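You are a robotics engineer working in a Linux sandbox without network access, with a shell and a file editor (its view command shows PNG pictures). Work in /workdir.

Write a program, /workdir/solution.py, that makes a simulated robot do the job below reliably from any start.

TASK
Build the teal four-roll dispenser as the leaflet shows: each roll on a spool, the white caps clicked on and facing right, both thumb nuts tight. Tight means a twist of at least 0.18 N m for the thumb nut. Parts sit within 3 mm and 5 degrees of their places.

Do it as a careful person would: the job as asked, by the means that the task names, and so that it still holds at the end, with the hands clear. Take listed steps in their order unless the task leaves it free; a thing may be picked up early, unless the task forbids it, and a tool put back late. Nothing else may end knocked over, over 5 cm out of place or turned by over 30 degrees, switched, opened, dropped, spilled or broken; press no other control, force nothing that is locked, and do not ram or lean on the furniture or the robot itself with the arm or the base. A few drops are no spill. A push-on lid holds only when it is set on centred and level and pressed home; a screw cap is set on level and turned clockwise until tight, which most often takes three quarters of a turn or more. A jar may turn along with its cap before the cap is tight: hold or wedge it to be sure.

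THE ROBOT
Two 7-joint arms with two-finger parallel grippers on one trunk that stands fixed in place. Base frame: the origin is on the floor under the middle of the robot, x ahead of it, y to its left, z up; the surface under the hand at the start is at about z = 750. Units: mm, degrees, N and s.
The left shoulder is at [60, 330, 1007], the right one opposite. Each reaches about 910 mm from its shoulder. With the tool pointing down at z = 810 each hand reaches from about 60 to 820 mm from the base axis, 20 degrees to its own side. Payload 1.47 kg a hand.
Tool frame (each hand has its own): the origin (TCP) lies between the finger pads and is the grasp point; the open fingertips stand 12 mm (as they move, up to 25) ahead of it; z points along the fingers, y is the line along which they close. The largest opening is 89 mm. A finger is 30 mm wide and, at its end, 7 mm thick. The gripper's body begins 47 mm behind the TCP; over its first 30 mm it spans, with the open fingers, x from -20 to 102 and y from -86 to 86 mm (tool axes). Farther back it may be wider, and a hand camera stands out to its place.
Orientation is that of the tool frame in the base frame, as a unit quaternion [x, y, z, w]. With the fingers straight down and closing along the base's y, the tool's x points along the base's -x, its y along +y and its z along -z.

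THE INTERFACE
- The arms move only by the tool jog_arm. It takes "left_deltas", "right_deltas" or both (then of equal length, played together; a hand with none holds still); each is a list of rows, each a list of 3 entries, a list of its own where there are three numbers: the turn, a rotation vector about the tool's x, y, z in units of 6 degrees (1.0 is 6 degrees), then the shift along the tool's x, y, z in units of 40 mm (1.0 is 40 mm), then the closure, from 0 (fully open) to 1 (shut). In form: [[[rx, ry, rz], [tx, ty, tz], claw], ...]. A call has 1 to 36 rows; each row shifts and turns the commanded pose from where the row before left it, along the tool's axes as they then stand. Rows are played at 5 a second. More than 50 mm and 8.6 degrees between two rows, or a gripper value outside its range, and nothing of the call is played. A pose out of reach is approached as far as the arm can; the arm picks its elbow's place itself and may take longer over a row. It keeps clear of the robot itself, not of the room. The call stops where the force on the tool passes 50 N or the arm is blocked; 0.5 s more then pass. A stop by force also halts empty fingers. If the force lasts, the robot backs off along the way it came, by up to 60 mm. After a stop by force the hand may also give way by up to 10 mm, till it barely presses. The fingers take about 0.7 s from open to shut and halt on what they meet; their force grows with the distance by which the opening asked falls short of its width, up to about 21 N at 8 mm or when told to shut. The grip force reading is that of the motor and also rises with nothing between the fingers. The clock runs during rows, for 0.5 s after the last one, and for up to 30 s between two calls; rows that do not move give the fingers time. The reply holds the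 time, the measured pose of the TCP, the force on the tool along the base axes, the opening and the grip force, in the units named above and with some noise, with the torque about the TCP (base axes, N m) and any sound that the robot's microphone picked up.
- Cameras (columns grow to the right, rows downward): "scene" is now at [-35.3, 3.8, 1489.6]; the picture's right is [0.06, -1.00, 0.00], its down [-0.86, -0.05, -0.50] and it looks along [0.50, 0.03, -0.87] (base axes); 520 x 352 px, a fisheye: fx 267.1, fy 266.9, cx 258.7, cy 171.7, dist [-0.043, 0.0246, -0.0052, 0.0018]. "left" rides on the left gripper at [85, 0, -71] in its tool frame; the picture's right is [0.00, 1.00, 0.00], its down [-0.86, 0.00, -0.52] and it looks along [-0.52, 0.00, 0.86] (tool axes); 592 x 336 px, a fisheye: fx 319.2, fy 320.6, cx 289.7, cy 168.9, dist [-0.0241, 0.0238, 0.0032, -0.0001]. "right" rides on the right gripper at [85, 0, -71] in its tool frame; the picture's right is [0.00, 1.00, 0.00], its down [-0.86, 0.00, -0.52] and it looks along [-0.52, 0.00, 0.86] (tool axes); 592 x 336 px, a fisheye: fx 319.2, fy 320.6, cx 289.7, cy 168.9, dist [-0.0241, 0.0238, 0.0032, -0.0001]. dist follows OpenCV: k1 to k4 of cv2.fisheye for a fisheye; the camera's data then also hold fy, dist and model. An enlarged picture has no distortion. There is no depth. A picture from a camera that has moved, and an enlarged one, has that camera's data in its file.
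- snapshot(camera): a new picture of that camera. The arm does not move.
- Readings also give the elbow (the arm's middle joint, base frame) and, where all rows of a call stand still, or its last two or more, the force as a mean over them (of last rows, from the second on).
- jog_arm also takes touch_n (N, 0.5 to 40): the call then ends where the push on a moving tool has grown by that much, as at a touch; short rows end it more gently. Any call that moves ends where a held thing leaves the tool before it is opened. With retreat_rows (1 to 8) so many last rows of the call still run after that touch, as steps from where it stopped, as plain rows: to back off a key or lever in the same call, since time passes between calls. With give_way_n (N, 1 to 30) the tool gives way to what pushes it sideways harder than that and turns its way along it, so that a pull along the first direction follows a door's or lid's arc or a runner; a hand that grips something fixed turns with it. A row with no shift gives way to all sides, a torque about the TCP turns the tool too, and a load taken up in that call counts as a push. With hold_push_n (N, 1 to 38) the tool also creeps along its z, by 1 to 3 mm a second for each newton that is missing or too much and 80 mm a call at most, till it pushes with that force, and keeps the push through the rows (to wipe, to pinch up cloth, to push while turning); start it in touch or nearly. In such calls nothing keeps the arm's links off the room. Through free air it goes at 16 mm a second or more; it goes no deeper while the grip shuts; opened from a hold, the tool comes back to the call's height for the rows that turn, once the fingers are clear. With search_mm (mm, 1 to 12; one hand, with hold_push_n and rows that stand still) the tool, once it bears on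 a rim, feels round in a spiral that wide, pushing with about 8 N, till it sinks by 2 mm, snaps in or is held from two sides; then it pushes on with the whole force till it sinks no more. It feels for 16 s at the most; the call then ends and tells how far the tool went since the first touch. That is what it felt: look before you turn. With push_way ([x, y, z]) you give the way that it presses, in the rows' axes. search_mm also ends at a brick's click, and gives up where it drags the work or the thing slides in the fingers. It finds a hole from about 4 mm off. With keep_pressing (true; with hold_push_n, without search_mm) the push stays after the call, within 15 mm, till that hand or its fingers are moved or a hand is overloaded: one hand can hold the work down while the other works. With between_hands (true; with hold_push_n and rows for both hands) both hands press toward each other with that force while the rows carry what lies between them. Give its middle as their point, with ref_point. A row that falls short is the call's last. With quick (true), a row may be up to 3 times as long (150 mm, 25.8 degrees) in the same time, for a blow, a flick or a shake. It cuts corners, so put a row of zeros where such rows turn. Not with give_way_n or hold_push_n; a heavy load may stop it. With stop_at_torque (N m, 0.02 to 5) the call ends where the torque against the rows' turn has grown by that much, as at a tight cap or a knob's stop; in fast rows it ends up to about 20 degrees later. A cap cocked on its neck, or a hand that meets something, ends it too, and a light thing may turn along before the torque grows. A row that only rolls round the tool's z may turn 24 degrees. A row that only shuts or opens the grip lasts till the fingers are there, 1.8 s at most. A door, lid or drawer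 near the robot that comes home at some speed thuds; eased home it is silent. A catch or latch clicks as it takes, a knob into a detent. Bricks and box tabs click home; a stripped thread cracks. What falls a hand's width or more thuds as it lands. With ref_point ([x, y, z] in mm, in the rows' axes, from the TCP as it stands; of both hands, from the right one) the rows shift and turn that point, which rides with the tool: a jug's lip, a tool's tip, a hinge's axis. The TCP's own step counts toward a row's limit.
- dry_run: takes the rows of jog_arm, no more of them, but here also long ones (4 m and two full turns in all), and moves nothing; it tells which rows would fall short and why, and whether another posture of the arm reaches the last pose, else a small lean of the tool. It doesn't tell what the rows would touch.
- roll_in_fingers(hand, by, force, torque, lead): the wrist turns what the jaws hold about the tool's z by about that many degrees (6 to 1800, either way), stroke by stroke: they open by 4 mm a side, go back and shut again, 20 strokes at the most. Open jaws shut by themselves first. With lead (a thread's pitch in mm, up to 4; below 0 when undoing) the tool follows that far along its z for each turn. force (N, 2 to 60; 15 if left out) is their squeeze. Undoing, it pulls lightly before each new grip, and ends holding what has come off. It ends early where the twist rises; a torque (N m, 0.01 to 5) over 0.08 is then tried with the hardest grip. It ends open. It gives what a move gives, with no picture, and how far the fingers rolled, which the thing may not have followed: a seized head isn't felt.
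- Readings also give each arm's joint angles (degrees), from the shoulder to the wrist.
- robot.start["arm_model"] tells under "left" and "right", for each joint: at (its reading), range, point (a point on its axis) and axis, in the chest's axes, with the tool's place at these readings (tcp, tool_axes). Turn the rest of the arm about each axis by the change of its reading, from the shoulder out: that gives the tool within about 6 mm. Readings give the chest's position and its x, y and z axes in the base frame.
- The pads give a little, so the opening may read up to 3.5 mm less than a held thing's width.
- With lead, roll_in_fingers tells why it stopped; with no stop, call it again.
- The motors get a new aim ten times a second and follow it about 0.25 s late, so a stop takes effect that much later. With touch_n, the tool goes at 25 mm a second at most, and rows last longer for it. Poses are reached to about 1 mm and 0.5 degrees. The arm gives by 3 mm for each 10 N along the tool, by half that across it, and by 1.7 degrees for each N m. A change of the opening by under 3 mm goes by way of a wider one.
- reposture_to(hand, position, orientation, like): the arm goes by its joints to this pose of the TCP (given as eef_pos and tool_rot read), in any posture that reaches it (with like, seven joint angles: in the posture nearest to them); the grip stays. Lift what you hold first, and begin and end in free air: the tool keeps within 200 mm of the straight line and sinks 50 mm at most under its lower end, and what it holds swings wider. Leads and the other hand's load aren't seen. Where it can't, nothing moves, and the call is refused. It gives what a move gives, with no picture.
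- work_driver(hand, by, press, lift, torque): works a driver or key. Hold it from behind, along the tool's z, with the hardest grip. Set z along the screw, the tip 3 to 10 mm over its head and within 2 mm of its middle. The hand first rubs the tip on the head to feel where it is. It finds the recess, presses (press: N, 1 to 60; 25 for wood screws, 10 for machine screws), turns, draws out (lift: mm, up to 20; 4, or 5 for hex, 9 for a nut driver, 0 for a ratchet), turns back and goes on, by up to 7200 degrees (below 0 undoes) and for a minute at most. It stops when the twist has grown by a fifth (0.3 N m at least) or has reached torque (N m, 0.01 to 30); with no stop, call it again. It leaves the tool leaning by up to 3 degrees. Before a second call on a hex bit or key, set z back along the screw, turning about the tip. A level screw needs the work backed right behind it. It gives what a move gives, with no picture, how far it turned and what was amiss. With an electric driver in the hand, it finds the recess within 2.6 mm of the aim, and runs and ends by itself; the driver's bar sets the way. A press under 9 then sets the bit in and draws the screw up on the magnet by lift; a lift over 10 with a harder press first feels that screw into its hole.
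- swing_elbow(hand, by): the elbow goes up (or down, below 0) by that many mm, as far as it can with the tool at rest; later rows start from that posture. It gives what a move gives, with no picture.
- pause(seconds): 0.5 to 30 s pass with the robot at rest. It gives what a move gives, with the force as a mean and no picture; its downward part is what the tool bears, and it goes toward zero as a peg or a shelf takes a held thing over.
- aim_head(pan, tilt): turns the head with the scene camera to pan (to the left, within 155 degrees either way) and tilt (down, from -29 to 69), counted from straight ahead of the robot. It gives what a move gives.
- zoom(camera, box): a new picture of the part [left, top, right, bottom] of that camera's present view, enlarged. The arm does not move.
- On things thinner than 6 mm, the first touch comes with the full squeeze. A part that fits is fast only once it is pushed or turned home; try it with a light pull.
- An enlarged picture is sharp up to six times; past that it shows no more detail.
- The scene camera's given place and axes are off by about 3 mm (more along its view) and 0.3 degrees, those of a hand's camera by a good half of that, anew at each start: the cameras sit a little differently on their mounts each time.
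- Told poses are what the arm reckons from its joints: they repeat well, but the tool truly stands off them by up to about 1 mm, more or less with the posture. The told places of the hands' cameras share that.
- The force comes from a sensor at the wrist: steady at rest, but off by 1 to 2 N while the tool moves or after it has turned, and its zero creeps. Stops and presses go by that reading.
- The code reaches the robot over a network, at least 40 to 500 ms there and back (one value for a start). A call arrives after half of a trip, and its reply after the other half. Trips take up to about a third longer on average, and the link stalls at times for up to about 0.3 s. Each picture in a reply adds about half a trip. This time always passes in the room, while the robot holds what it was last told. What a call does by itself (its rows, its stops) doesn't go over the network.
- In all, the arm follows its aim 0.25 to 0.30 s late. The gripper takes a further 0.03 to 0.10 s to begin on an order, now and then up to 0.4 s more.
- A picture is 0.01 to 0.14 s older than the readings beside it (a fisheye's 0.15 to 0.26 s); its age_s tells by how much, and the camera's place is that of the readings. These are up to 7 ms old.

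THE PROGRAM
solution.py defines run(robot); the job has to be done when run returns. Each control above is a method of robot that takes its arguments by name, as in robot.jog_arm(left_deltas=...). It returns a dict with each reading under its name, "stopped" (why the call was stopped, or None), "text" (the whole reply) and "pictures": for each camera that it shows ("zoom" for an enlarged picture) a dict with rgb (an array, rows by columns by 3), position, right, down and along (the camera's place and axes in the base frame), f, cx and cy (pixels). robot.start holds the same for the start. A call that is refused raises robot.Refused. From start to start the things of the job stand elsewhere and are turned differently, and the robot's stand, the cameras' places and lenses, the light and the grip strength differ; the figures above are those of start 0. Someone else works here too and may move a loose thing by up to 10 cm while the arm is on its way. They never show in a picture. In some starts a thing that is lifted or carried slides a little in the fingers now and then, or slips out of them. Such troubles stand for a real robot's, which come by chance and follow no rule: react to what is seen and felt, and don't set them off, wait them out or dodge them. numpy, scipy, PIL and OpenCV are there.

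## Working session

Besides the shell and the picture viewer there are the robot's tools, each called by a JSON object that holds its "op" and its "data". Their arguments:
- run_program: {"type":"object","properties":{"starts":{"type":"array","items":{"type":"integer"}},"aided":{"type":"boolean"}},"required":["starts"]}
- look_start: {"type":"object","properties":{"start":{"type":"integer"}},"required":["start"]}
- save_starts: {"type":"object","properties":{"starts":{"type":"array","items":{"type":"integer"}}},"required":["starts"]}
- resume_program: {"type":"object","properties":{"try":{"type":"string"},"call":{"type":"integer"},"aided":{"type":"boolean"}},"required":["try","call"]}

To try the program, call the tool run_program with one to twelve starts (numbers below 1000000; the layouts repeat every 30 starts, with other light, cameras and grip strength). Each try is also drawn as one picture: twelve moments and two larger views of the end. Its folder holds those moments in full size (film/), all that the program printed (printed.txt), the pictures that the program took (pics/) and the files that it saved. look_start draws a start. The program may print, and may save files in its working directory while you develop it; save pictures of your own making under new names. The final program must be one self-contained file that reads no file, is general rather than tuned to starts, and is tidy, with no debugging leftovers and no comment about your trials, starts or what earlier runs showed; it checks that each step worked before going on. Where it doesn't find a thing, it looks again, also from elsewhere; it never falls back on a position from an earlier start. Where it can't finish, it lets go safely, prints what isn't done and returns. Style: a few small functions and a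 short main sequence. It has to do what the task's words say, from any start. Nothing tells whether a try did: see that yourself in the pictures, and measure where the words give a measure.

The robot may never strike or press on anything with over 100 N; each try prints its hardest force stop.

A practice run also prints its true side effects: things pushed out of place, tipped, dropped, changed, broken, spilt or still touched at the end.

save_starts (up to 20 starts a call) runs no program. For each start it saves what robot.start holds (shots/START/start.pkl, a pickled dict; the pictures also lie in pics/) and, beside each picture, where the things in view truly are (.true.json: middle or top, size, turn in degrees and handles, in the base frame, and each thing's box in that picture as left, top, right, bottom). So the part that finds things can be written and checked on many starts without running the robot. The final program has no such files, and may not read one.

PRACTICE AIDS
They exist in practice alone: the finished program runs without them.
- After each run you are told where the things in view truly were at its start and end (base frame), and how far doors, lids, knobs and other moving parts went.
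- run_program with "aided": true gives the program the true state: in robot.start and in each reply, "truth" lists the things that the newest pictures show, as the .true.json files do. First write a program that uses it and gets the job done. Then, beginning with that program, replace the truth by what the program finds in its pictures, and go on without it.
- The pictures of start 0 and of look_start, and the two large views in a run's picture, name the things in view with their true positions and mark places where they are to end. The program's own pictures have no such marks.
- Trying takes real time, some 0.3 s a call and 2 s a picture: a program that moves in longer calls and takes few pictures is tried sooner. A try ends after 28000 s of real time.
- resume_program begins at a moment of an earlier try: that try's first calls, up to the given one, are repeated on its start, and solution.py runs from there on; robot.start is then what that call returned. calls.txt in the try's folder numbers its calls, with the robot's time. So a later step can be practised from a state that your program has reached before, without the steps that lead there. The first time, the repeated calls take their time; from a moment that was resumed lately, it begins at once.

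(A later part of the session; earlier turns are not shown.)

```bash
cd /workdir && wc -l src/*.py && cat src/a_geom.py src/b_kit.py
```

```text
  154 src/a_geom.py
  228 src/b_kit.py
  242 src/c_vision.py
  214 src/d_arm.py
  466 src/e_bench.py
  116 src/f_job.py
 1420 total
"""Builds the four-roll tape dispenser.

The head camera finds the kit by matching models of its parts to the picture. A hand camera looks again
before each grasp, lines the held part up with its seat and checks it there. Units: mm, degrees, N.
"""
import itertools
import re
from dataclasses import dataclass, field, replace
from functools import cache, cached_property
from operator import itemgetter

import cv2
import numpy as np
from scipy.spatial import ConvexHull, KDTree
from scipy.spatial.transform import Rotation

TABLE = 750.0
TRUNK = 150  # the hands stay ahead of this x
WALL = -460  # and left of this y
X, Y, Z = np.eye(3)
inv, norm, first = np.linalg.inv, np.linalg.norm, itemgetter(0)


class Trouble(Exception):
    """A step did not work."""


# ---------------------------------------------------------------- poses (4 x 4)

def shift(*position):
    pose = np.eye(4)
    pose[:3, 3] = np.ravel(position)
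    return pose


def turn(rotvec):
    pose = np.eye(4)
    pose[:3, :3] = cv2.Rodrigues(np.radians(rotvec))[0]
    return pose


def raised(pose, height):
    return shift(height * Z) @ pose


def apply(pose, points):
    return points @ pose[:3, :3].T + pose[:3, 3]


def nudged(pose, step):
    """The pose shifted by step[:3] and turned about its own origin by step[3:]."""
    return shift(pose[:3, 3] + step[:3]) @ turn(step[3:]) @ shift(-pose[:3, 3]) @ pose


def offset(start, end):
    """The step that nudges one pose into another."""
    rotation = Rotation.from_matrix(end[:3, :3] @ start[:3, :3].T)
    return np.r_[end[:3, 3] - start[:3, 3], rotation.as_rotvec(degrees=True)]


def near(one, other, distance, angle=360):
    step = offset(one, other)
    return norm(step[:3]) < distance and norm(step[3:]) < angle


def unit(vectors):
    return vectors / (norm(vectors, axis=-1, keepdims=True) + 1e-9)


def thinned(rows, count):
    return rows[np.random.default_rng(0).permutation(len(rows))[:count]]


# ---------------------------------------------------------------- shapes

def box(xs, ys, zs):
    """All points with these coordinates: the corners of a box, or a grid."""
    return np.stack(np.meshgrid(xs, ys, zs, indexing="ij"), -1).reshape(-1, 3).astype(float)


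def disc(radius, low, high, x=0, y=0):
    angles = np.linspace(0, 2 * np.pi, 48 if radius > 15 else 24, endpoint=False)
    return np.array([[x + radius * np.cos(a), y + radius * np.sin(a), z] for a in angles for z in (low, high)])


def peg(radius, foot, tip, chamfer):
    return np.vstack([disc(radius, foot, tip - np.sign(tip - foot) * chamfer), disc(radius - chamfer, foot, tip)])


def hull_edges(hull, spacing):
    """Samples along the edges of a convex hull: point, direction and the two face normals."""
    rows = []
    for face, corner in itertools.product(range(len(hull.simplices)), range(3)):
        other = hull.neighbors[face, corner]
        normals = hull.equations[[face, other], :3]
        if other > face and normals[0] @ normals[1] < 0.9999:
            a, b = hull.points[np.delete(hull.simplices[face], corner)]
            count = max(1, round(norm(b - a) / spacing))
            rows += [[a + (b - a) * (k + 0.5) / count, unit(b - a), *normals] for k in range(count)]
    return np.array(rows)


def within(hulls, points, margin=0):
    inside = np.zeros(points.shape[:-1], bool)
    for planes in hulls:
        inside |= (points @ planes[:, :-1].T + planes[:, -1]).max(-1) < margin
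    return inside


class Shape:
    """Convex solids less convex holes."""

    def __init__(self, solids, holes=(), spacing=2.0):
        hulls = [ConvexHull(corners) for corners in (*solids, *holes)]
        planes = [np.unique(hull.equations.round(5), axis=0) for hull in hulls]
        self.solids, self.holes = planes[:len(solids)], planes[len(solids):]
        corners = np.vstack(solids)
        self.radius = norm(corners, axis=1).max()

        edges = np.vstack([hull_edges(hull, spacing) for hull in hulls])
        point, along, normal = edges[:, None, 0], edges[:, None, 1], edges[:, None, 2]
        angle = np.radians(np.arange(5, 360, 10))[:, None]
        filled = self.contains(point + 0.2 * (np.cos(angle) * normal + np.sin(angle) * np.cross(along, normal)))
        outside = filled.any(1) & ~filled.all(1)
        self.edges, self.sharp = edges[outside], abs(filled[outside].mean(1) - 0.5) > 0.09

        spans = zip(corners.min(0) + 0.5, corners.max(0) - 0.5)
        grid = box(*(np.linspace(low, high, 2 + int((high - low) / spacing / 3)) for low, high in spans))
        self.inside = grid[self.contains(grid)]
        cloud = np.vstack([self.edges[self.sharp, 0], self.edges[:, 0], self.inside])
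        self.cloud = cloud[np.unique(cloud // (2 * spacing), axis=0, return_index=True)[1]]

    def contains(self, points):
        return within(self.solids, points) & ~within(self.holes, points)

    def hides(self, points, eye):
        """Which of the points the shape hides from the eye."""
        hidden = np.zeros(len(points), bool)
        for planes in self.solids:
            height = points @ planes[:, :3].T + planes[:, 3] + 0.1
            rate = (eye - points) @ planes[:, :3].T + 1e-9
            enter = np.where(rate < 0, -height / rate, 0).max(1).clip(0)
            leave = np.where(rate > 0, -height / rate, 1).min(1).clip(None, 1)
            hit = leave > enter
            share = (enter + (leave - enter) * np.arange(1, 8)[:, None] / 8)[:, hit, None]
            hidden[hit] |= ~within(self.holes, points[hit] + share * (eye - points[hit])).all(0)
        return hidden

    def outline(self, eye):
        """Points and directions of the creases and of the silhouette."""
        facing = np.einsum("nk,njk->nj", eye - self.edges[:, 0], self.edges[:, 2:]) > 0
        return self.edges[self.sharp | (facing[:, 0] != facing[:, 1]), :2]


# ---------------------------------------------------------------- the kit

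LEVEL = (20, 20, 0.4, 0.1, 0.1, 20)  # how far a pose may be off: along x, y, z and about them
LOOSE = (20, 20, 3, 6, 6, 20)
STILL = (1, 1, 1, 1, 1, 1)
HELD = (10, 10, 1.5, 3, 3, 15)  # with the fingers closing along z


def fingertip(opening):
    """How far the fingertips stand ahead of the TCP."""
    return np.sqrt(55 ** 2 - (opening / 2 - 9) ** 2) - 30


@dataclass
class Hold:
    """A place at which the fingers can close across a part."""
    width: float
    pose: np.ndarray  # in the part's frame, the fingers closing along its y
    depth: float = 0  # how far below it the fingers may reach
    pitches: tuple = ()  # of the fingers, for mounting the part; above 0 the camera's side is up
    cost: float = 0
    rights: bool = True  # whether a fallen part can be set upright by it

    def tool(self, pitch, aside, overlap):
        return self.pose @ turn(180 * X) @ turn(pitch * Y) @ shift(aside, 0, overlap - fingertip(self.width))

    def for_mounting(self):
        """Tool poses in the part's frame, each with its cost."""
        for pitch in self.pitches:
            aside, slope = 8 * np.clip(pitch / 15, -1, 1), np.radians(abs(pitch))
            overlap = np.clip((self.depth - (16 - abs(aside)) * np.sin(slope)) / np.cos(slope), 1.5, 18)
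            yield self.tool(pitch, aside, overlap), self.cost + abs(pitch) / 8

    def from_all_sides(self):
        """The same for a fallen part: the more upright it can be set down, the better."""
        for pitch, (aside, overlap) in itertools.product(range(-165, 195, 15), ((0, 9), (-9, 3), (9, 3))):
            if self.rights:
                yield self.tool(pitch, aside, overlap), self.cost + max(abs(pitch - 10) - 40, 0) / 2 - overlap / 2


def tilts(*angles, axes=(Y,)):
    return tuple(angle * unit(axis) for angle in angles for axis in axes)


@dataclass(eq=False)
class Kind:
    name: str
    shape: Shape
    colour: tuple  # logs of red and blue over green, and of green over the picture's median
    spins: tuple = (0, 180)  # turns about its z that leave it the same
    rests: tuple = (0 * Y,)  # the tilts in which it may lie, the usual ones first
    leans: tuple = tilts(40, 75, 115, 150, 180)  # rarer ones, against other things
    perch: float = 0  # how high over the table it usually lies
    holds: tuple = ()
    entry: float = 0  # how deep it goes into its seat
    drop: float = 0  # how far short of its seat it may be let go
    proud: float = 0  # how far short of its seat it stays until it is fastened

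    @property
    def spread(self):
        return LOOSE if self.holds else LEVEL

    @property
    def hover(self):
        """The height over its seat at which it is lined up."""
        return max(self.entry + 12, 35)


def horn(x, foot, shoulder, top):
    """The solid and the notch of a support for the reels."""
    xs = (x - 6.95, x + 6.95)
    solid = np.vstack([box(xs, (-24.8, 24.8), np.unique([foot, shoulder])), box(xs, (-13.8, 13.8), top)])
    funnel = np.vstack([box(xs, (-4.8, 4.8), top - 7.5), box(xs, (-8.1, 8.1), top)])
    return [solid], [funnel, box(xs, (-4.8, 4.8), (top - 15.5, top))]


def base_shape():
    solids = [box((-96.8, 96.8), (-38.2, 111.4), (0, 20)), box((-96.8, 96.8), (88.6, 111.4), (20, 55))]
    solids += [disc(2.9, 55, 69, x, 100) for x in (-70, 70)]
    holes = [box((x - 7.4, x + 7.4), (-25.35, 25.35), (6, 20)) for x in (-43, 0, 43)]
    for solid, notch in (horn(x, 20, 20, 67.8) for x in (-86, 86)):
        solids, holes = solids + solid, holes + notch
    return Shape(solids, holes, 3)


def rack_shape(height, radius):
    return Shape([box((-125, 125), (-14, 14), (0, height))], [disc(radius, 4, height, x) for x in RACK_HOLES], 3)


def blade(half, ys, tip):
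    """A layer of a finger, with its rounded tip."""
    arc = 2.7 * (1 - np.array([[np.cos(a), np.sin(a)] for a in np.radians([0, 30, 60, 90])]))
    return np.vstack([box((-half, half), ys, -39)] + [box((x - half, half - x), ys, tip - z) for x, z in arc])


ROUND = tuple(range(0, 360, 15))
RACK_HOLES = (-105, -35, 35, 105)
WOOD = (0.2, -0.42, 0.2)
BASE = Kind("base", base_shape(), (-0.6, 0.05, -0.1), spins=(0,))
LEAFLET = Kind("leaflet", Shape([box((-214, 214), (-152, 152), (-1, 1))], spacing=6), (0, 0, 0.7), (0,), (60 * X,))
SPOOL_RACK = Kind("spool rack", rack_shape(12, 4.5), WOOD)
CAP_RACK = Kind("cap rack", rack_shape(15, 6.6), WOOD)
SUPPORT_RACK = Kind(
    "support rack", Shape([box((-60, 60), (-35, 35), (0, 11.8))],
                          [box((x - 7.9, x + 7.9), (-26.3, 26.3), (4, 11.8)) for x in (-42, 0, 42)], 3), WOOD)
PLATE_STAND = Kind(
    "plate stand", Shape([box((x - 5, x + 5), (-25, 25), (0, 12)) for x in (-45, 45)]
                         + [box((-40, 40), (-25, -15), (0, 4))], spacing=3), WOOD, spins=(0,))
SUPPORT = Kind(
    "support", Shape(*horn(0, -31, -17, 31)), (0, 0, -0.1), rests=(*tilts(0, 90, 30, 60, 120), 103 * X),
    holds=(Hold(14, shift(14 * Z) @ turn(90 * Z), 17, (-30, -15, 0, 15, 30)), Hold(46, shift(-2 * Z), cost=5),
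           Hold(36, shift(22 * Z), cost=25), Hold(62, turn(90 * X), cost=25),
           *(Hold(70, turn(angle * X) @ shift(4 * Z), cost=35) for angle in (122, -122))),
    leans=tilts(*range(20, 180, 22), axes=(X, X + Y, X - Y)) + tilts(150, 180), perch=4, entry=14, drop=4)
PLATE = Kind(
    "tear plate", Shape([box((-95, 95), (-12.6, 12.6), (-2, 2))], [disc(3.85, -2, 2, x) for x in (-70, 70)]),
    (0, 0, 0.5), rests=(*tilts(0, 15), 40 * X),
    holds=tuple(Hold(24, shift(x * X), depth, (0,), abs(x) / 5 + 7 - depth)
                for x in range(-75, 90, 15) for depth in (7, 3)),
    leans=tilts(7, 25, 35) + tilts(25, 60, 85, axes=(X, 4 * X + Y, 4 * X - Y)), perch=12, entry=14, drop=9)
NUT = Kind(
    "thumb nut", Shape([disc(12.8, -5, 5), disc(7, -10, -5)], [disc(3.05, -10, 5)], 1.5),
    (0.25, -1.1, 0), ROUND, tilts(0, 180, 90, 41),
    holds=(Hold(24.5, np.eye(4), 5, (0, 20, 40)),), entry=10, drop=7.5, proud=5.5)
SPOOL = Kind(
    "spool", Shape([disc(4, -20, -14), disc(24, -14, -10), disc(18.2, -10, 9.4)], [disc(6.15, -1, 9.4)]),
    (0, 0, -0.8), ROUND, tilts(0, 19, 107, 180, 60, 145),
    holds=(Hold(36.4, shift(Z), 8, (-30, -15, 0, 15, 30, 45)),), perch=6, entry=6, drop=2.5)
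CAP = Kind(
    "cap", Shape([peg(5.85, -2, -11, 1.5), disc(24, -2, 2), peg(4, 2, 8, 0.8)]),
    (0, 0, 0.7), ROUND, tilts(0, 23, 163, 180, 55, 130), tilts(40, 75, 95, 115, 148),
    holds=(Hold(48, np.eye(4), 4, (-15, 0, 15)), Hold(8, shift(5 * Z), 2.2, (0,), 10)),
    perch=6, entry=9, drop=6, proud=4)
ROLL = Shape([disc(29, -9.5, 9.5)], [disc(18.7, -9.5, 9.5)])
RIM = turn(90 * X) @ shift(21 * Z)  # of a roll that stands on edge
COLOURS = dict(orange=(0.55, -0.9, -0.1), green=(-0.6, -0.37, 0), cream=(0.06, -0.2, 0.6), blue=(-0.4, 0.5, -0.2))
ROLLS = [Kind(f"{name} roll", ROLL, colour, ROUND, tilts(0, 25, 55, 90), tilts(12, 40, 72), entry=19.4, drop=8,
              holds=(Hold(58, shift(Z), 7.5, (-30, -15, 0, 15, 30, 40, 50, 60)), Hold(19, RIM, cost=20)))
         for name, colour in COLOURS.items()]
REEL_HOLDS = (Hold(58, shift(-2 * Z), 8, (-40, -45)), Hold(27.4, RIM, cost=20),
              Hold(58, turn(90 * Y), 10, (-30, -15, 0, 15, 30), rights=False),
              Hold(58, turn(180 * Y), 9, (45, 55), rights=False))
REELS = [Kind(f"{name} reel", ROLL, colour, ROUND, tilts(0, 90, 20, 160, 55, 125), perch=6, holds=REEL_HOLDS,
              entry=30, drop=4) for name, colour in COLOURS.items()]
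FINGER = Kind("finger", Shape([blade(15, (0, 2), -1), blade(16, (2, 7.2), 0), blade(8, (7.2, 14), -9.5)]), (0, 0, -1.2))
KNUCKLE = Kind("knuckle", Shape([[*box((-12, 12), (2, 17), -39), *box((-12, 12), (2, 35), -70)]]), FINGER.colour)

SLOTS = [shift(x, 0, 37) for x in (43, 0, -43)]  # seats in the base's frame
RAIL = shift(0, 100, 57)
STUDS = [shift(x, 100, 69) for x in (70, -70)]
BAYS = [shift(x + 0.2, 0, 56.2) @ turn(-90 * Y) for x in (64.5, 21.5, -21.5, -64.5)]  # from the left, facing the rail
SOCKETS = [shift(x, 0, 26) for x in RACK_HOLES]  # of the spools, in their rack's frame
HUB = shift(-0.5 * Z)  # of a roll, in its spool's frame
BORE = shift(11.9 * Z)  # of a cap, in its roll's frame


@dataclass(eq=False)
class Thing:
    kind: Kind
    pose: np.ndarray = field(default_factory=lambda: np.eye(4))
    fittings: list = field(default_factory=list)  # the things mounted on it, posed in its frame
    strayed: bool = False  # whether it was found away from where it should be

    @property
    def place(self):
        return self.pose[:3, 3]

    def at(self, pose):
        return replace(self, pose=pose)

    def fitted(self):
        return [fitting.at(self.pose @ fitting.pose) for fitting in self.fittings]

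    def pieces(self):
        yield self.kind, self.pose
        for fitting in self.fitted():
            yield from fitting.pieces()

    def cloud(self):
        return np.vstack([apply(pose, kind.shape.cloud) for kind, pose in self.pieces()])

    def bottom(self):
        return self.cloud()[:, 2].min()

    def footing(self):
        """The point under it on the table, or on whatever taller it lies on."""
        return np.r_[self.place[:2], self.bottom() if self.bottom() > TABLE + 15 else TABLE]

    def resting(self, footing, *rests):
        """The thing lying on a point with these tilts, turned every way."""
        step = 30 if self.kind.spins == ROUND else 12 if self.kind is SUPPORT else 4
        for tilt in rests:
            height = self.kind.perch * (not tilt.any() and footing[2] == TABLE) - self.at(turn(tilt)).bottom()
            for yaw in np.arange(0, 360 if norm(tilt) % 180 else 360 / len(self.kind.spins), step):
                yield self.at(shift(footing + height * Z) @ turn(yaw * Z) @ turn(tilt))

    def overlap(self, others):
        """The share of it that lies inside the others."""
        points = apply(self.pose, thinned(self.kind.shape.inside, 100))
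        return sum(kind.shape.contains(apply(inv(pose), points)).mean() for other in others
                   for kind, pose in other.pieces() if norm(pose[:3, 3] - self.place) < kind.shape.radius + 30)

    def surfaced(self, others, eye):
        """The thing, brought toward the eye till it is out of the others."""
        closer = (self.at(shift(way * unit(eye - self.place)) @ self.pose) for way in range(0, 100, 4))
        return next((thing for thing in closer if thing.overlap(others) < 0.12), self)

    def outline(self, eye, others=()):
        """Points and directions of the edges that show from the eye."""
        edges = np.vstack([kind.shape.outline(apply(inv(pose), eye)) @ pose[:3, :3].T + [pose[:3, 3], 0 * Z]
                           for kind, pose in self.pieces()])
        return edges[visible(edges[:, 0], eye, [self, *others])].swapaxes(0, 1)


RACKED_SUPPORTS = Thing(replace(SUPPORT, rests=tilts(0), perch=0, holds=()), fittings=[
    Thing(SUPPORT, shift(-42 * X)), Thing(SUPPORT, shift(42 * X)), Thing(SUPPORT_RACK, shift(-35 * Z))])


def visible(points, eye, things):
    shown, rays = np.ones(len(points), bool), unit(points - eye)
    for kind, pose in (piece for thing in things for piece in thing.pieces()):
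        sight = pose[:3, 3] - eye
        behind = shown & (sight @ sight - (rays @ sight) ** 2 < kind.shape.radius ** 2)
        if behind.any():
            shown[behind] = ~kind.shape.hides(apply(inv(pose), points[behind]), apply(inv(pose), eye))
    return shown
```

```bash
cd /workdir && cat src/c_vision.py src/d_arm.py
```

```text
# ---------------------------------------------------------------- seeing

SURE = 0.38  # the least score of a thing that is where it is expected
CERTAIN = 0.55  # and of one that turns up elsewhere


def camera_pose(picture):
    pose = shift(picture["position"])
    pose[:3, :3] = Rotation.from_matrix(np.array([picture[axis] for axis in ("right", "down", "along")]).T).as_matrix()
    return pose


def lattice(radius, spacing, heights=0):
    span = spacing * np.arange(-(radius // spacing), radius // spacing + 1)
    points = box(span, span, heights)
    return points[norm(points[:, :2], axis=1) <= radius]


class View:
    """An enlarged picture, and the means to match things to it."""

    def __init__(self, picture, correction, foreground=()):
        self.foreground, self.novel = foreground, 1
        self.pose = camera_pose(picture) @ correction
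        self.eye = self.pose[:3, 3]
        self.focal = f = picture["f"]
        self.projection = np.array([[f, 0, picture["cx"]], [0, f, picture["cy"]], Z]) @ inv(self.pose)[:3]
        self.light = cv2.GaussianBlur(16 * np.sqrt(picture["rgb"].astype(np.float32) + 4), (0, 0), 0.8)
        red, green, blue = cv2.split(2 * np.log(self.light))
        self.colours = np.dstack([red - green, blue - green, green - np.median(green)])
        self.edge_field, self.likeness = cache(self.edge_field), cache(self.likeness)

    def correction(self, seen, true):
        """The change to the camera's pose that would show a thing at its true place."""
        return inv(self.pose) @ true.pose @ inv(seen.pose) @ self.pose

    def pixels(self, points):
        scaled = apply(self.projection, points)
        return (scaled[..., :2] / scaled[..., 2:].clip(1)).astype(np.float32)

    def pixel_size(self, place):
        return norm(place - self.eye) / self.focal

    def shows(self, points):
        return (abs(self.pixels(points) - len(self.light) / 2) < len(self.light) / 2 - 5).all(-1)

    def sample(self, image, points, shifts):
        """The image's values at the points: a row for each shift."""
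        u, v, w = (np.add.outer(np.float32(shifts @ row[:3]), np.float32(points @ row[:3] + row[3]))
                   for row in self.projection)
        return cv2.remap(image, u / w, v / w, cv2.INTER_LINEAR)

    def outline(self, thing, others):
        points, directions = thing.outline(self.eye, [*others, *self.foreground])
        shown = thinned(np.flatnonzero(self.shows(points)), 500)
        return points[shown], directions[shown]

    def showing(self, thing, others):
        """Points in a thing that no other hides."""
        inside = apply(thing.pose, thinned(thing.kind.shape.inside, 50))
        return inside[visible(inside, self.eye, [*others, *self.foreground]) & self.shows(inside)]

    def whiteness(self, thing, others):
        columns, rows = self.pixels(self.showing(thing, others)).astype(int).T
        return (2 * self.colours[rows, columns, 2] + 0.3).clip(-1, 1)

    def edge_field(self, blur):
        """For each pixel the doubled angle of its edge, as a vector that is up to 1 long."""
        light = cv2.GaussianBlur(self.light, (0, 0), blur)
        dx, dy = (cv2.Sobel(light, -1, *order) / 8 for order in ((1, 0), (0, 1)))
        strength = (dx * dx + dy * dy).sum(2, keepdims=True) + 5 / (1 + blur ** 2)
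        return np.float32(np.dstack([(dy * dy - dx * dx).sum(2), (-2 * dx * dy).sum(2)]) / strength)

    def likeness(self, colour):
        red, blue, brightness = cv2.split(self.colours - np.float32(colour))
        hue = np.hypot(red, blue) / np.float32(0.12 + 0.2 * norm(colour[:2]))
        return np.exp(-hue ** 2 / 2 - (brightness ** 2) ** 2)

    @cached_property
    def table(self):
        """A mask of the table top: the hull of the largest wooden patch."""
        _, labels, stats, _ = cv2.connectedComponentsWithStats(cv2.erode(np.uint8(self.likeness(WOOD) > 0.35), None))
        patch = cv2.findNonZero(np.uint8(labels == np.r_[0, stats[1:, cv2.CC_STAT_AREA]].argmax()))
        return cv2.fillConvexPoly(np.zeros(labels.shape, np.float32), cv2.convexHull(patch), 1)

    def blot_out(self, image, thing):
        if self.shows(thing.cloud()).any():
            cv2.fillConvexPoly(image, np.int32(cv2.convexHull(self.pixels(thing.cloud()))), 0)

    def discount(self, backdrop):
        """Keeps searches away from what looks the same as in an earlier picture."""
        change = norm(cv2.blur(self.light - backdrop / np.median(backdrop / self.light), (3, 3)), axis=2)
        self.novel = cv2.dilate(np.float32(change > 14), None, iterations=3)

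    def unexplained(self, colour, blur, known):
        """The edges, and the likeness to a colour, of what is on the table besides the known things."""
        wood = np.median(self.colours[self.table * self.likeness(WOOD) > 0.35], axis=0)
        red, blue, brightness = cv2.split(self.colours - wood)
        bare = np.exp(-(red ** 2 + blue ** 2) / 0.12 ** 2 - (brightness.clip(0) / 0.35) ** 2)
        edged, tinted = self.table.clip(0.7), self.table.clip(0.15) * (1 - bare) ** 2 * self.novel
        for thing in (*known, *self.foreground):
            columns, rows = self.pixels(self.outline(thing, ())[0]).round().astype(int).T
            edged[rows, columns] = 0
            for kind, pose in thing.pieces():
                if kind.colour[:2] == colour[:2]:
                    self.blot_out(tinted, Thing(kind, pose))
        edged = cv2.erode(edged, None, iterations=round(1 + blur))
        return self.edge_field(blur) * edged[..., None], self.likeness(colour) * tinted

    def patchiness(self, tint, points):
        """How much more of the tint there is close round each point than farther off."""
        inner, outer = (cv2.blur(tint, (int(width / self.pixel_size(points.mean(0))),) * 2) for width in (45, 110))
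        columns, rows = self.pixels(points).clip(0, len(tint) - 1).astype(int).T
        return (inner - 0.8 * outer)[rows, columns] * self.shows(points)

    def scores(self, thing, others, edges, tint, shifts):
        """How well outline and colour agree with the picture, for each shift of the thing."""
        points, directions = (rows[:100 if len(shifts) > 1000 else None] for rows in self.outline(thing, others))
        inside = self.showing(thing, [*others, *thing.fitted()])
        if len(points) < 20:
            return np.zeros(len(shifts))
        u, v = unit(self.pixels(points + directions) - self.pixels(points)).T
        doubled = np.c_[u * u - v * v, 2 * u * v]
        weights = 1 - doubled @ doubled.mean(0)  # edges that run across most others count more
        along = self.sample(edges, points, shifts).reshape(len(shifts), -1) @ (doubled * weights[:, None]).ravel()
        alike = self.sample(tint, inside, shifts).mean(1) if len(inside) > 3 else 1
        return along / (weights.sum() + 2) * np.sqrt(np.clip(1.5 * alike, 0, 1))

    def score(self, thing, others, tint=None):
        tint = self.likeness(thing.kind.colour) if tint is None else tint
        return self.scores(thing, others, self.edge_field(0.5), tint, np.zeros((1, 3)))[0]

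    def nearest_edges(self, points, directions, coarseness):
        """Points of an outline, the way across it, how far that way the picture has an edge, and its weight."""
        reach = 1.5 * np.clip(1.33 / self.pixel_size(points.mean(0)), 2, 5.3) ** coarseness
        across = unit(np.cross(points - self.eye, directions))
        size = apply(inv(self.pose), points)[:, 2, None] / self.focal
        steps = np.arange(-int(2.5 * reach) - 3, int(2.5 * reach) + 4)
        line = points[:, None] + (across * size)[:, None] * steps[:, None]
        profile = sum(cv2.remap(self.light, self.pixels(line + aside[:, None]), None, cv2.INTER_LINEAR)
                      for aside in (directions * size, -directions * size)) / 2
        slope = norm(profile[:, 2:] - profile[:, :-2], axis=2) * self.shows(line[:, 1:-1])
        before, peak, after = slope[:, :-2], slope[:, 1:-1], slope[:, 2:]
        place = steps[2:-2] + (before - after) / 2 / np.minimum(before - 2 * peak + after, -1e-6)
        peak = np.where((peak >= before) & (peak > after) & (peak > 3), peak, 0)
        best = np.arange(len(points)), (peak.clip(0, 30) * np.exp(-(place / reach) ** 2 / 2)).argmax(1)
        weight = peak[best].clip(0, 20) / 20 / (1 + (place[best] / reach / 0.6) ** 2) / (3 * size[:, 0]) ** 2
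        return points, across, place[best] * size[:, 0], weight


def fit(views, thing, others, spread, axes=np.eye(3)):
    """The thing, moved so that its outline lies on the pictures' edges. The spread is along the given axes."""
    prior = np.kron(np.eye(2), axes) / spread
    prior, start = prior @ prior.T, thing.pose
    for coarseness in (1, 0.5, 0):
        outlines = [(view, *outline) for view in views if len((outline := view.outline(thing, others))[0]) >= 20]
        back = inv(thing.pose)
        for _ in range(4 if outlines else 0):
            moved = thing.pose @ back
            edges = [view.nearest_edges(apply(moved, points), directions @ moved[:3, :3].T, coarseness)
                     for view, points, directions in outlines]
            points, across, distance, weight = map(np.concatenate, zip(*edges))
            slopes = np.c_[across, np.radians(np.cross(points - thing.place, across))]
            step = np.linalg.solve(slopes.T * weight @ slopes + prior,
                                   slopes.T @ (weight * distance) - prior @ offset(start, thing.pose))
            thing = thing.at(nudged(thing.pose, step))
    return thing


def match(views, tints, thing, others, spread, axes=np.eye(3)):
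    """The score of a thing once it is fitted, and the fitted thing. The views may disagree a little."""
    fits = [fit(views, thing, others, spread, axes)]
    if len(views) > 1:
        joint = fit(views, fits[0], others, spread, axes)
        fits = [fit([view], joint, others, STILL) for view in views]
    return np.mean([view.score(it, others, tint) for view, tint, it in zip(views, tints, fits)]), fits[-1]


def reversed_reel(views, reel, others):
    """Whether the pictures show the dark spool where the white cap should be."""
    roll, (spool, cap) = Thing(reel.kind, reel.pose), reel.fitted()
    votes = np.hstack([view.whiteness(spool, [roll, cap, *others]) for view in views]
                      + [-view.whiteness(cap, [roll, spool, *others]) for view in views])
    return votes.sum() > 0.3 * len(votes) + 2


def likeliest(views, others, matches):
    """The best match among those that lie the way that accounts for the most edges."""
    edges = [score * sum(len(view.outline(thing, others)[0]) for view in views) ** 0.4 for score, thing in matches]
    axis = matches[np.argmax(edges)][1].pose[:3, 2]
    score, thing = max((it for it in matches if it[1].pose[:3, 2] @ axis > 0.7), key=first)
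    if thing.kind in REELS and reversed_reel(views, thing, others):
        thing = thing.at(thing.pose @ turn(180 * X))
    return score, thing


def search(views, fields, guesses, shifts, others, count):
    """The most promising among the guesses at a thing's pose, with all the shifts tried."""
    apart = min(norm(shifts, axis=1).max() / 6, 20)
    scores = sum(np.array([view.scores(guess, others, *field, shifts) for guess in guesses])
                 for view, field in zip(views, fields))
    for _ in range(count):
        guess, spot = np.unravel_index(scores.argmax(), scores.shape)
        yield guesses[guess].at(shift(shifts[spot]) @ guesses[guess].pose)
        scores[max(guess - 2, 0):guess + 3, norm(shifts - shifts[spot], axis=1) < apart] = -1


def find(views, thing, others, footing, radius):
    """The best score and match for a thing within a radius of a point. Several views tell its height too."""
    kind, size = thing.kind, views[0].pixel_size(footing)
    solid = len(views) > 1 and bool(kind.holds)
    shiny = solid and kind is NUT  # its highlights call for sharp edges and the right colour
    spacing = max(3 if solid else 2, kind.shape.radius / 30, radius / 100)
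    fields = [view.unexplained(kind.colour, round(spacing / size / (3.5 if shiny else 2), 1), others) for view in views]
    tints, found = [tint.clip(0.4) if solid and not shiny else tint for _, tint in fields], []
    shifts = lattice(radius, spacing, range(-4, 76, 4) if solid else 0)
    if kind.holds:
        patches = sum(view.patchiness(tint, footing + 10 * Z + shifts) for view, (_, tint) in zip(views, fields))
        shifts = shifts[np.argsort(-patches)[:3000]]
    for rarity, rests in enumerate([[tilt] for tilt in kind.rests] + ([kind.leans] if solid else [])):
        count = 2 if rarity and len(rests) == 1 else 6
        for guess in search(views, fields, list(thing.resting(footing, *rests)), shifts, (), count):
            guess = guess.surfaced(others, views[0].eye) if kind.holds and not solid else guess
            score, fitted = match(views, tints, guess, others, kind.spread)
            doubt = max(2 * fitted.overlap(others) - 0.3, 0) if solid else 0.03 * size * min(rarity, 2) ** 2
            found.append((score - doubt, fitted))
    if radius > 30 and not solid:
        best = max(found, key=first)
        return max(best, find(views, thing, others, best[1].footing(), 30), key=first)
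    return likeliest(views, others, found)


def track(views, thing, others, spread, axes=np.eye(3), turns=(0,)):
    """The best score and match for a thing that may have slid a little square to the last of the axes."""
    tints = [view.likeness(thing.kind.colour).clip(0.4) for view in views]  # glare may hide the colour
    fields = [(view.edge_field(round(0.8 / view.pixel_size(thing.place), 1)), tint) for view, tint in zip(views, tints)]
    guesses = [thing.at(nudged(thing.pose, np.r_[0 * Z, angle * axes[:, 2]])) for angle in turns]
    slid = [match(views, tints, guess, others, spread, axes)
            for guess in search(views, fields, guesses, lattice(15, 1.5) @ axes.T, others, 3)]
    edge_on = thing.kind is SUPPORT and len(views) == 1  # its depth and pitch hardly show
    score, unmoved = match(views, tints, thing, others, *([LEVEL] if edge_on else [spread, axes]))
    return max((score + (0.12 if edge_on else 0.02), unmoved), *slid, key=first)
# ---------------------------------------------------------------- the arms

WIDEST = 89
SLACK = 12  # how much wider than a part the fingers open
PARKED = {"left": (0, -10, 0, 110, 0, 80, -70), "right": (12, 0, 0, 55, 0, 80, 0)}  # out of the head's view
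USUAL = {"left": (0, 20, 0, 80, 0, 70, 0), "right": (20, 20, -20, 80, 0, 70, 0)}  # the right elbow leans off the wall
JOINT_MARGINS = [(8, 80, 8, 45, 8, 8, -999), (-8, -8, -8, -25, -8, -8, 999)]  # at the low and high end of each range


def gripper_boxes(opening, held):
    """Low and high corners of boxes round a finger, its rib and linkage, body, wrist, camera and load."""
    side, tip = opening / 2, fingertip(opening)
    boxes = [[(-16, side, tip - 40), (16, side + 7.2, tip)], [(-8, side, tip - 45), (8, side + 14, tip - 10)],
             [(-18, 0, -80), (18, side + 32, tip - 42)], [(-18, 0, -80), (18, side + 52, tip - 57)],
             [(-28, 0, -77), (39, 54, -44)], [(-57, 0, -290), (57, 57, -77)], [(0, -16, -100), (108, 16, -64)]]
    return np.float32(boxes + ([[held.cloud().min(0), held.cloud().max(0)]] if held else []))


def corners(boxes):
    return np.vstack([box((low[0], high[0]), (-high[1], high[1]), (low[2], high[2])) for low, high in boxes])


def clearances(boxes, pose, cloud):
    """How far each box, or its mirror image, keeps from the points with the tool at a pose."""
    points = np.float32(apply(inv(pose), cloud)).T.copy()
    points[1] = abs(points[1])
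    return np.array([np.maximum(low - points, points - high).max(0).min() for low, high in boxes[..., None]])


def backed(pose, distance):
    """A tool pose drawn back as nearly upward as the fingers can slide off a part."""
    side = pose[:3, 1]
    return shift(distance * unit(Z - side[2] * side)) @ pose


def white_of(rgb):
    """A camera's colour cast: the colour of the palest things in one of its pictures."""
    pixels = rgb[rgb.max(2) < 250] + 4.0
    pixels = pixels[pixels[:, 2] >= np.percentile(pixels[:, 2], 90)]
    return np.median(pixels / pixels[:, 1:2], axis=0)


def enlarged(robot, camera, share=1.0):
    """A new picture, free of colour cast, of a square that takes up a share of the height of a camera's view."""
    wide = robot.start["pictures"][camera]["rgb"]
    size, white = np.array(wide.shape[1::-1]), white_of(wide)
    square = np.r_[size - share * size[1], size + share * size[1]] / 2
    picture = robot.zoom(camera=camera, box=square.astype(int).tolist())["pictures"]["zoom"]
    return {**picture, "rgb": (picture["rgb"] / white).clip(0, 255 / white.max())}


class Arm:
    def __init__(self, robot, side):
        self.robot, self.side = robot, side
        self.model = {name: np.array(values) for name, values in robot.start["arm_model"][side].items()}
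        self.chest = shift(robot.start["chest position"])
        self.held = None  # the thing in the fingers, posed in the tool's frame
        self.taken_from = None  # where it can be put back
        self.handicap = 3 * (side == "right")  # added to the cost of its moves
        self.clicked = False  # whether the cap of the reel in the making has been heard to click
        self.width = WIDEST
        self.read(robot.start)
        self.aim, self.opening = self.pose, WIDEST  # as last commanded
        self.mount = inv(self.pose) @ camera_pose(robot.start["pictures"][side])
        self.correction = np.eye(4)

    def read(self, reply):
        self.pose = shift(reply[f"{self.side}_eef_pos"])
        self.pose[:3, :3] = Rotation.from_quat(reply[f"{self.side}_tool_rot"]).as_matrix()
        before, self.width = self.width, reply[f"{self.side}_grip_width"]
        self.joints = np.array(reply[f"{self.side}_joint angles"])
        self.clicked |= bool(re.search("heard.*snap", reply["text"]))
        if reply["stopped"]:
            self.aim = self.pose
        if self.held and self.width < 2:
            self.held = None
            raise Trouble("it slipped out of the fingers")
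        if self.held and abs(self.width - before) > 5:
            self.held.pose, self.taken_from = nudged(self.held.pose, np.r_[10 * Z, 90 * X]), None
            raise Trouble("it tipped over in the fingers")
        return reply

    def forward(self, joints):
        """The tool's poses for rows of joint angles, how they change with each angle, and the joints' places."""
        poses, axes, pivots = np.tile(self.chest, (len(joints), 1, 1)), [], []
        for axis, point, angles in zip(self.model["axis"], self.model["point"], (joints - self.model["at"]).T):
            axes.append(poses[:, :3, :3] @ axis)
            pivots.append(poses[:, :3] @ np.r_[point, 1])
            poses[:, :3, :3] @= Rotation.from_rotvec(np.outer(angles, axis), degrees=True).as_matrix()
            poses[:, :3, 3] = pivots[-1] - poses[:, :3, :3] @ point
        poses = poses @ shift(self.model["tcp"])
        poses[:, :3, :3] @= self.model["tool_axes"].T
        slopes = np.dstack([np.radians(np.cross(axes, poses[:, :3, 3] - pivots)), axes])
        return poses, slopes.swapaxes(0, 1), pivots

    def elbow_room(self, joints, cloud):
        """The room that the forearm has to spare from tall things and from the wall, for rows of joint angles."""
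        pivots, tall = self.forward(joints)[2], cloud[cloud[:, 2] > TABLE + 200]
        forearms = np.linspace(pivots[3], pivots[5], 5)
        return np.minimum(KDTree(tall).query(forearms)[0] - 115, forearms[..., 1] - WALL - 130).min(0)

    def solve(self, goals, likes=None):
        """Joint angles for tool poses, how far the tool has to lean to get there, and the poses with that lean."""
        if likes is None:
            x, y, _ = (goals[:, :3, 3] - 250 * goals[:, :3, 2] - self.model["point"][0]).T
            likes = np.tile(np.array(USUAL[self.side], float), (len(goals), 1))
            likes[:, 0] += np.degrees(np.arctan2(y, x)) * self.model["axis"][0, 2]
        low, high = self.model["range"].T + JOINT_MARGINS
        joints, weights = likes, np.repeat([1, 0.5], 3)
        bias = np.array([0, 0, 1e-3, 0, 5e-5, 0, 0])
        for _ in range(30):
            poses, slopes, _ = self.forward(joints)
            lean = Rotation.from_matrix(goals[:, :3, :3] @ poses[:, :3, :3].swapaxes(1, 2)).as_rotvec(degrees=True)
            miss = np.c_[goals[:, :3, 3] - poses[:, :3, 3], lean]
            beyond = joints.clip(low, high) - joints
            stiffness = np.eye(7) * (0.005 + bias + 10 * (beyond != 0))[:, None]
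            pull = np.einsum("njk,nk->nj", slopes, miss * weights ** 2) + bias * (likes - joints) + 10 * beyond
            step = np.linalg.solve(slopes * weights ** 2 @ slopes.swapaxes(1, 2) + stiffness, pull[..., None])[..., 0]
            joints = joints + step / (abs(step).max(1, keepdims=True) / 30).clip(1)
        joints[:, 6] = (joints[:, 6] + 180) % 360 - 180
        poses[:, :3, 3], leans = goals[:, :3, 3], norm(miss, axis=1)
        return joints, leans, np.where(leans[:, None, None] < 0.5, goals, poses)

    def posture(self, goal, like=None):
        """Goes by the joints to a pose close by."""
        joints, _, poses = self.solve(goal[None], (self.joints if like is None else like)[None])
        self.aim = poses[0]
        reply = self.read(self.robot.reposture_to(
            hand=self.side, position=goal[:3, 3].tolist(), like=joints[0].tolist(),
            orientation=Rotation.from_matrix(self.aim[:3, :3]).as_quat().tolist()))
        if reply["stopped"]:
            self.handicap += 20 * ("blocked" in reply["stopped"])
            raise Trouble(reply["stopped"])

    def travel(self, goal, cloud, joints=None):
        """Goes to a pose at the lowest level at which hand and load clear the points."""
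        joints = self.solve(goal[None])[0][0] if joints is None else joints
        legs = 1 + int(max(norm(offset(self.pose, goal)[:3]) / 130, abs(joints - self.joints)[:6].max() / 22))
        postures = np.linspace(self.joints, joints, 12 * legs + 1)
        poses, boxes = self.forward(postures)[0], gripper_boxes(self.width, self.held)
        poses[[0, -1]] = self.pose, goal
        for level in np.arange(poses[[0, -1], 2, 3].min(), TABLE + 400, 15):
            poses[:, 2, 3] = poses[:, 2, 3].clip(level)
            if all(apply(pose, corners(boxes))[:, 2].min() > TABLE + 15 and clearances(boxes, pose, cloud).min() > 12
                   for pose in poses):
                break
        for pose, like in zip(poses[::12], postures[::12]):
            if not near(pose, self.pose, 5, 5) and not near(pose, goal, 5, 15):
                self.posture(pose, like)
        self.posture(goal, joints)

    def park(self, cloud):
        joints = np.array(PARKED[self.side], float)
        goal = self.forward(joints[None])[0][0]
        if not near(self.pose, goal, 20, 10):
            self.travel(goal, cloud, joints)

    def jog(self, goal, pace=15, rest=0, **options):
        """Goes straight to a pose, by the pace in each row, and rests for some rows."""
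        step = offset(self.aim, goal)
        count = 1 + int(max(norm(step[:3]) / pace, norm(step[3:]) / 8))
        poses = [nudged(self.aim, share * step) for share in np.linspace(0, 1, min(count, 30) + 1)] + [goal] * rest
        steps = [offset(np.eye(4), inv(before) @ after) for before, after in zip(poses, poses[1:])]
        rows = [[(step[3:] / 6).tolist(), (step[:3] / 40).tolist(), 1 - self.opening / WIDEST] for step in steps]
        self.aim = goal
        return self.read(self.robot.jog_arm(**{f"{self.side}_deltas": rows}, **options))

    def grip(self, opening):
        self.opening = min(opening, WIDEST)
        if abs(self.width - self.opening) > 1:
            self.jog(self.aim, rest=1)

    def press(self, force, **options):
        """Presses straight down."""
        self.jog(self.aim, rest=7, hold_push_n=force, push_way=(-self.aim[2, :3]).tolist(), **options)
        self.aim = self.pose

    def rise(self, height):
        """Draws the hand up. Pressed fingertips coming free can cut that short; so does a part that is stuck."""
        goal = backed(self.aim, height)
        for _ in range(3):
            reply = self.jog(goal, touch_n=6) if self.held else self.jog(goal)
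            if self.held and reply[f"{self.side}_force"][2] < -6:
                self.release()
                raise Trouble("it is stuck")
            if not reply["stopped"]:
                break

    def release(self):
        self.held = None
        self.grip(self.width + SLACK - 2)
        self.rise(50)

    def both(self, kind):
        """The two fingers, or the two knuckles."""
        finger = shift(0, self.width / 2, fingertip(self.width))
        return Thing(kind, self.pose @ finger, [Thing(kind, inv(finger) @ turn(180 * Z) @ finger)])

    def look(self):
        self.read(self.robot.pause(seconds=0.6))
        picture = enlarged(self.robot, self.side)
        self.pose = camera_pose(picture) @ inv(self.mount)
        return View(picture, self.correction, [self.both(KNUCKLE), self.both(FINGER)])

    def calibrate(self):
        """Finds how the hand's camera really sits, from the sight of the fingers."""
        self.grip(50)
        view = self.look()
        seen = fingers = view.foreground.pop()
        for _ in range(2):
            seen = track([view], seen, (), (3, 3, 3, 0.02, 0.02, 0.02), view.pose[:3, :3])[1]
        self.correction = self.correction @ view.correction(seen, fingers)
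```

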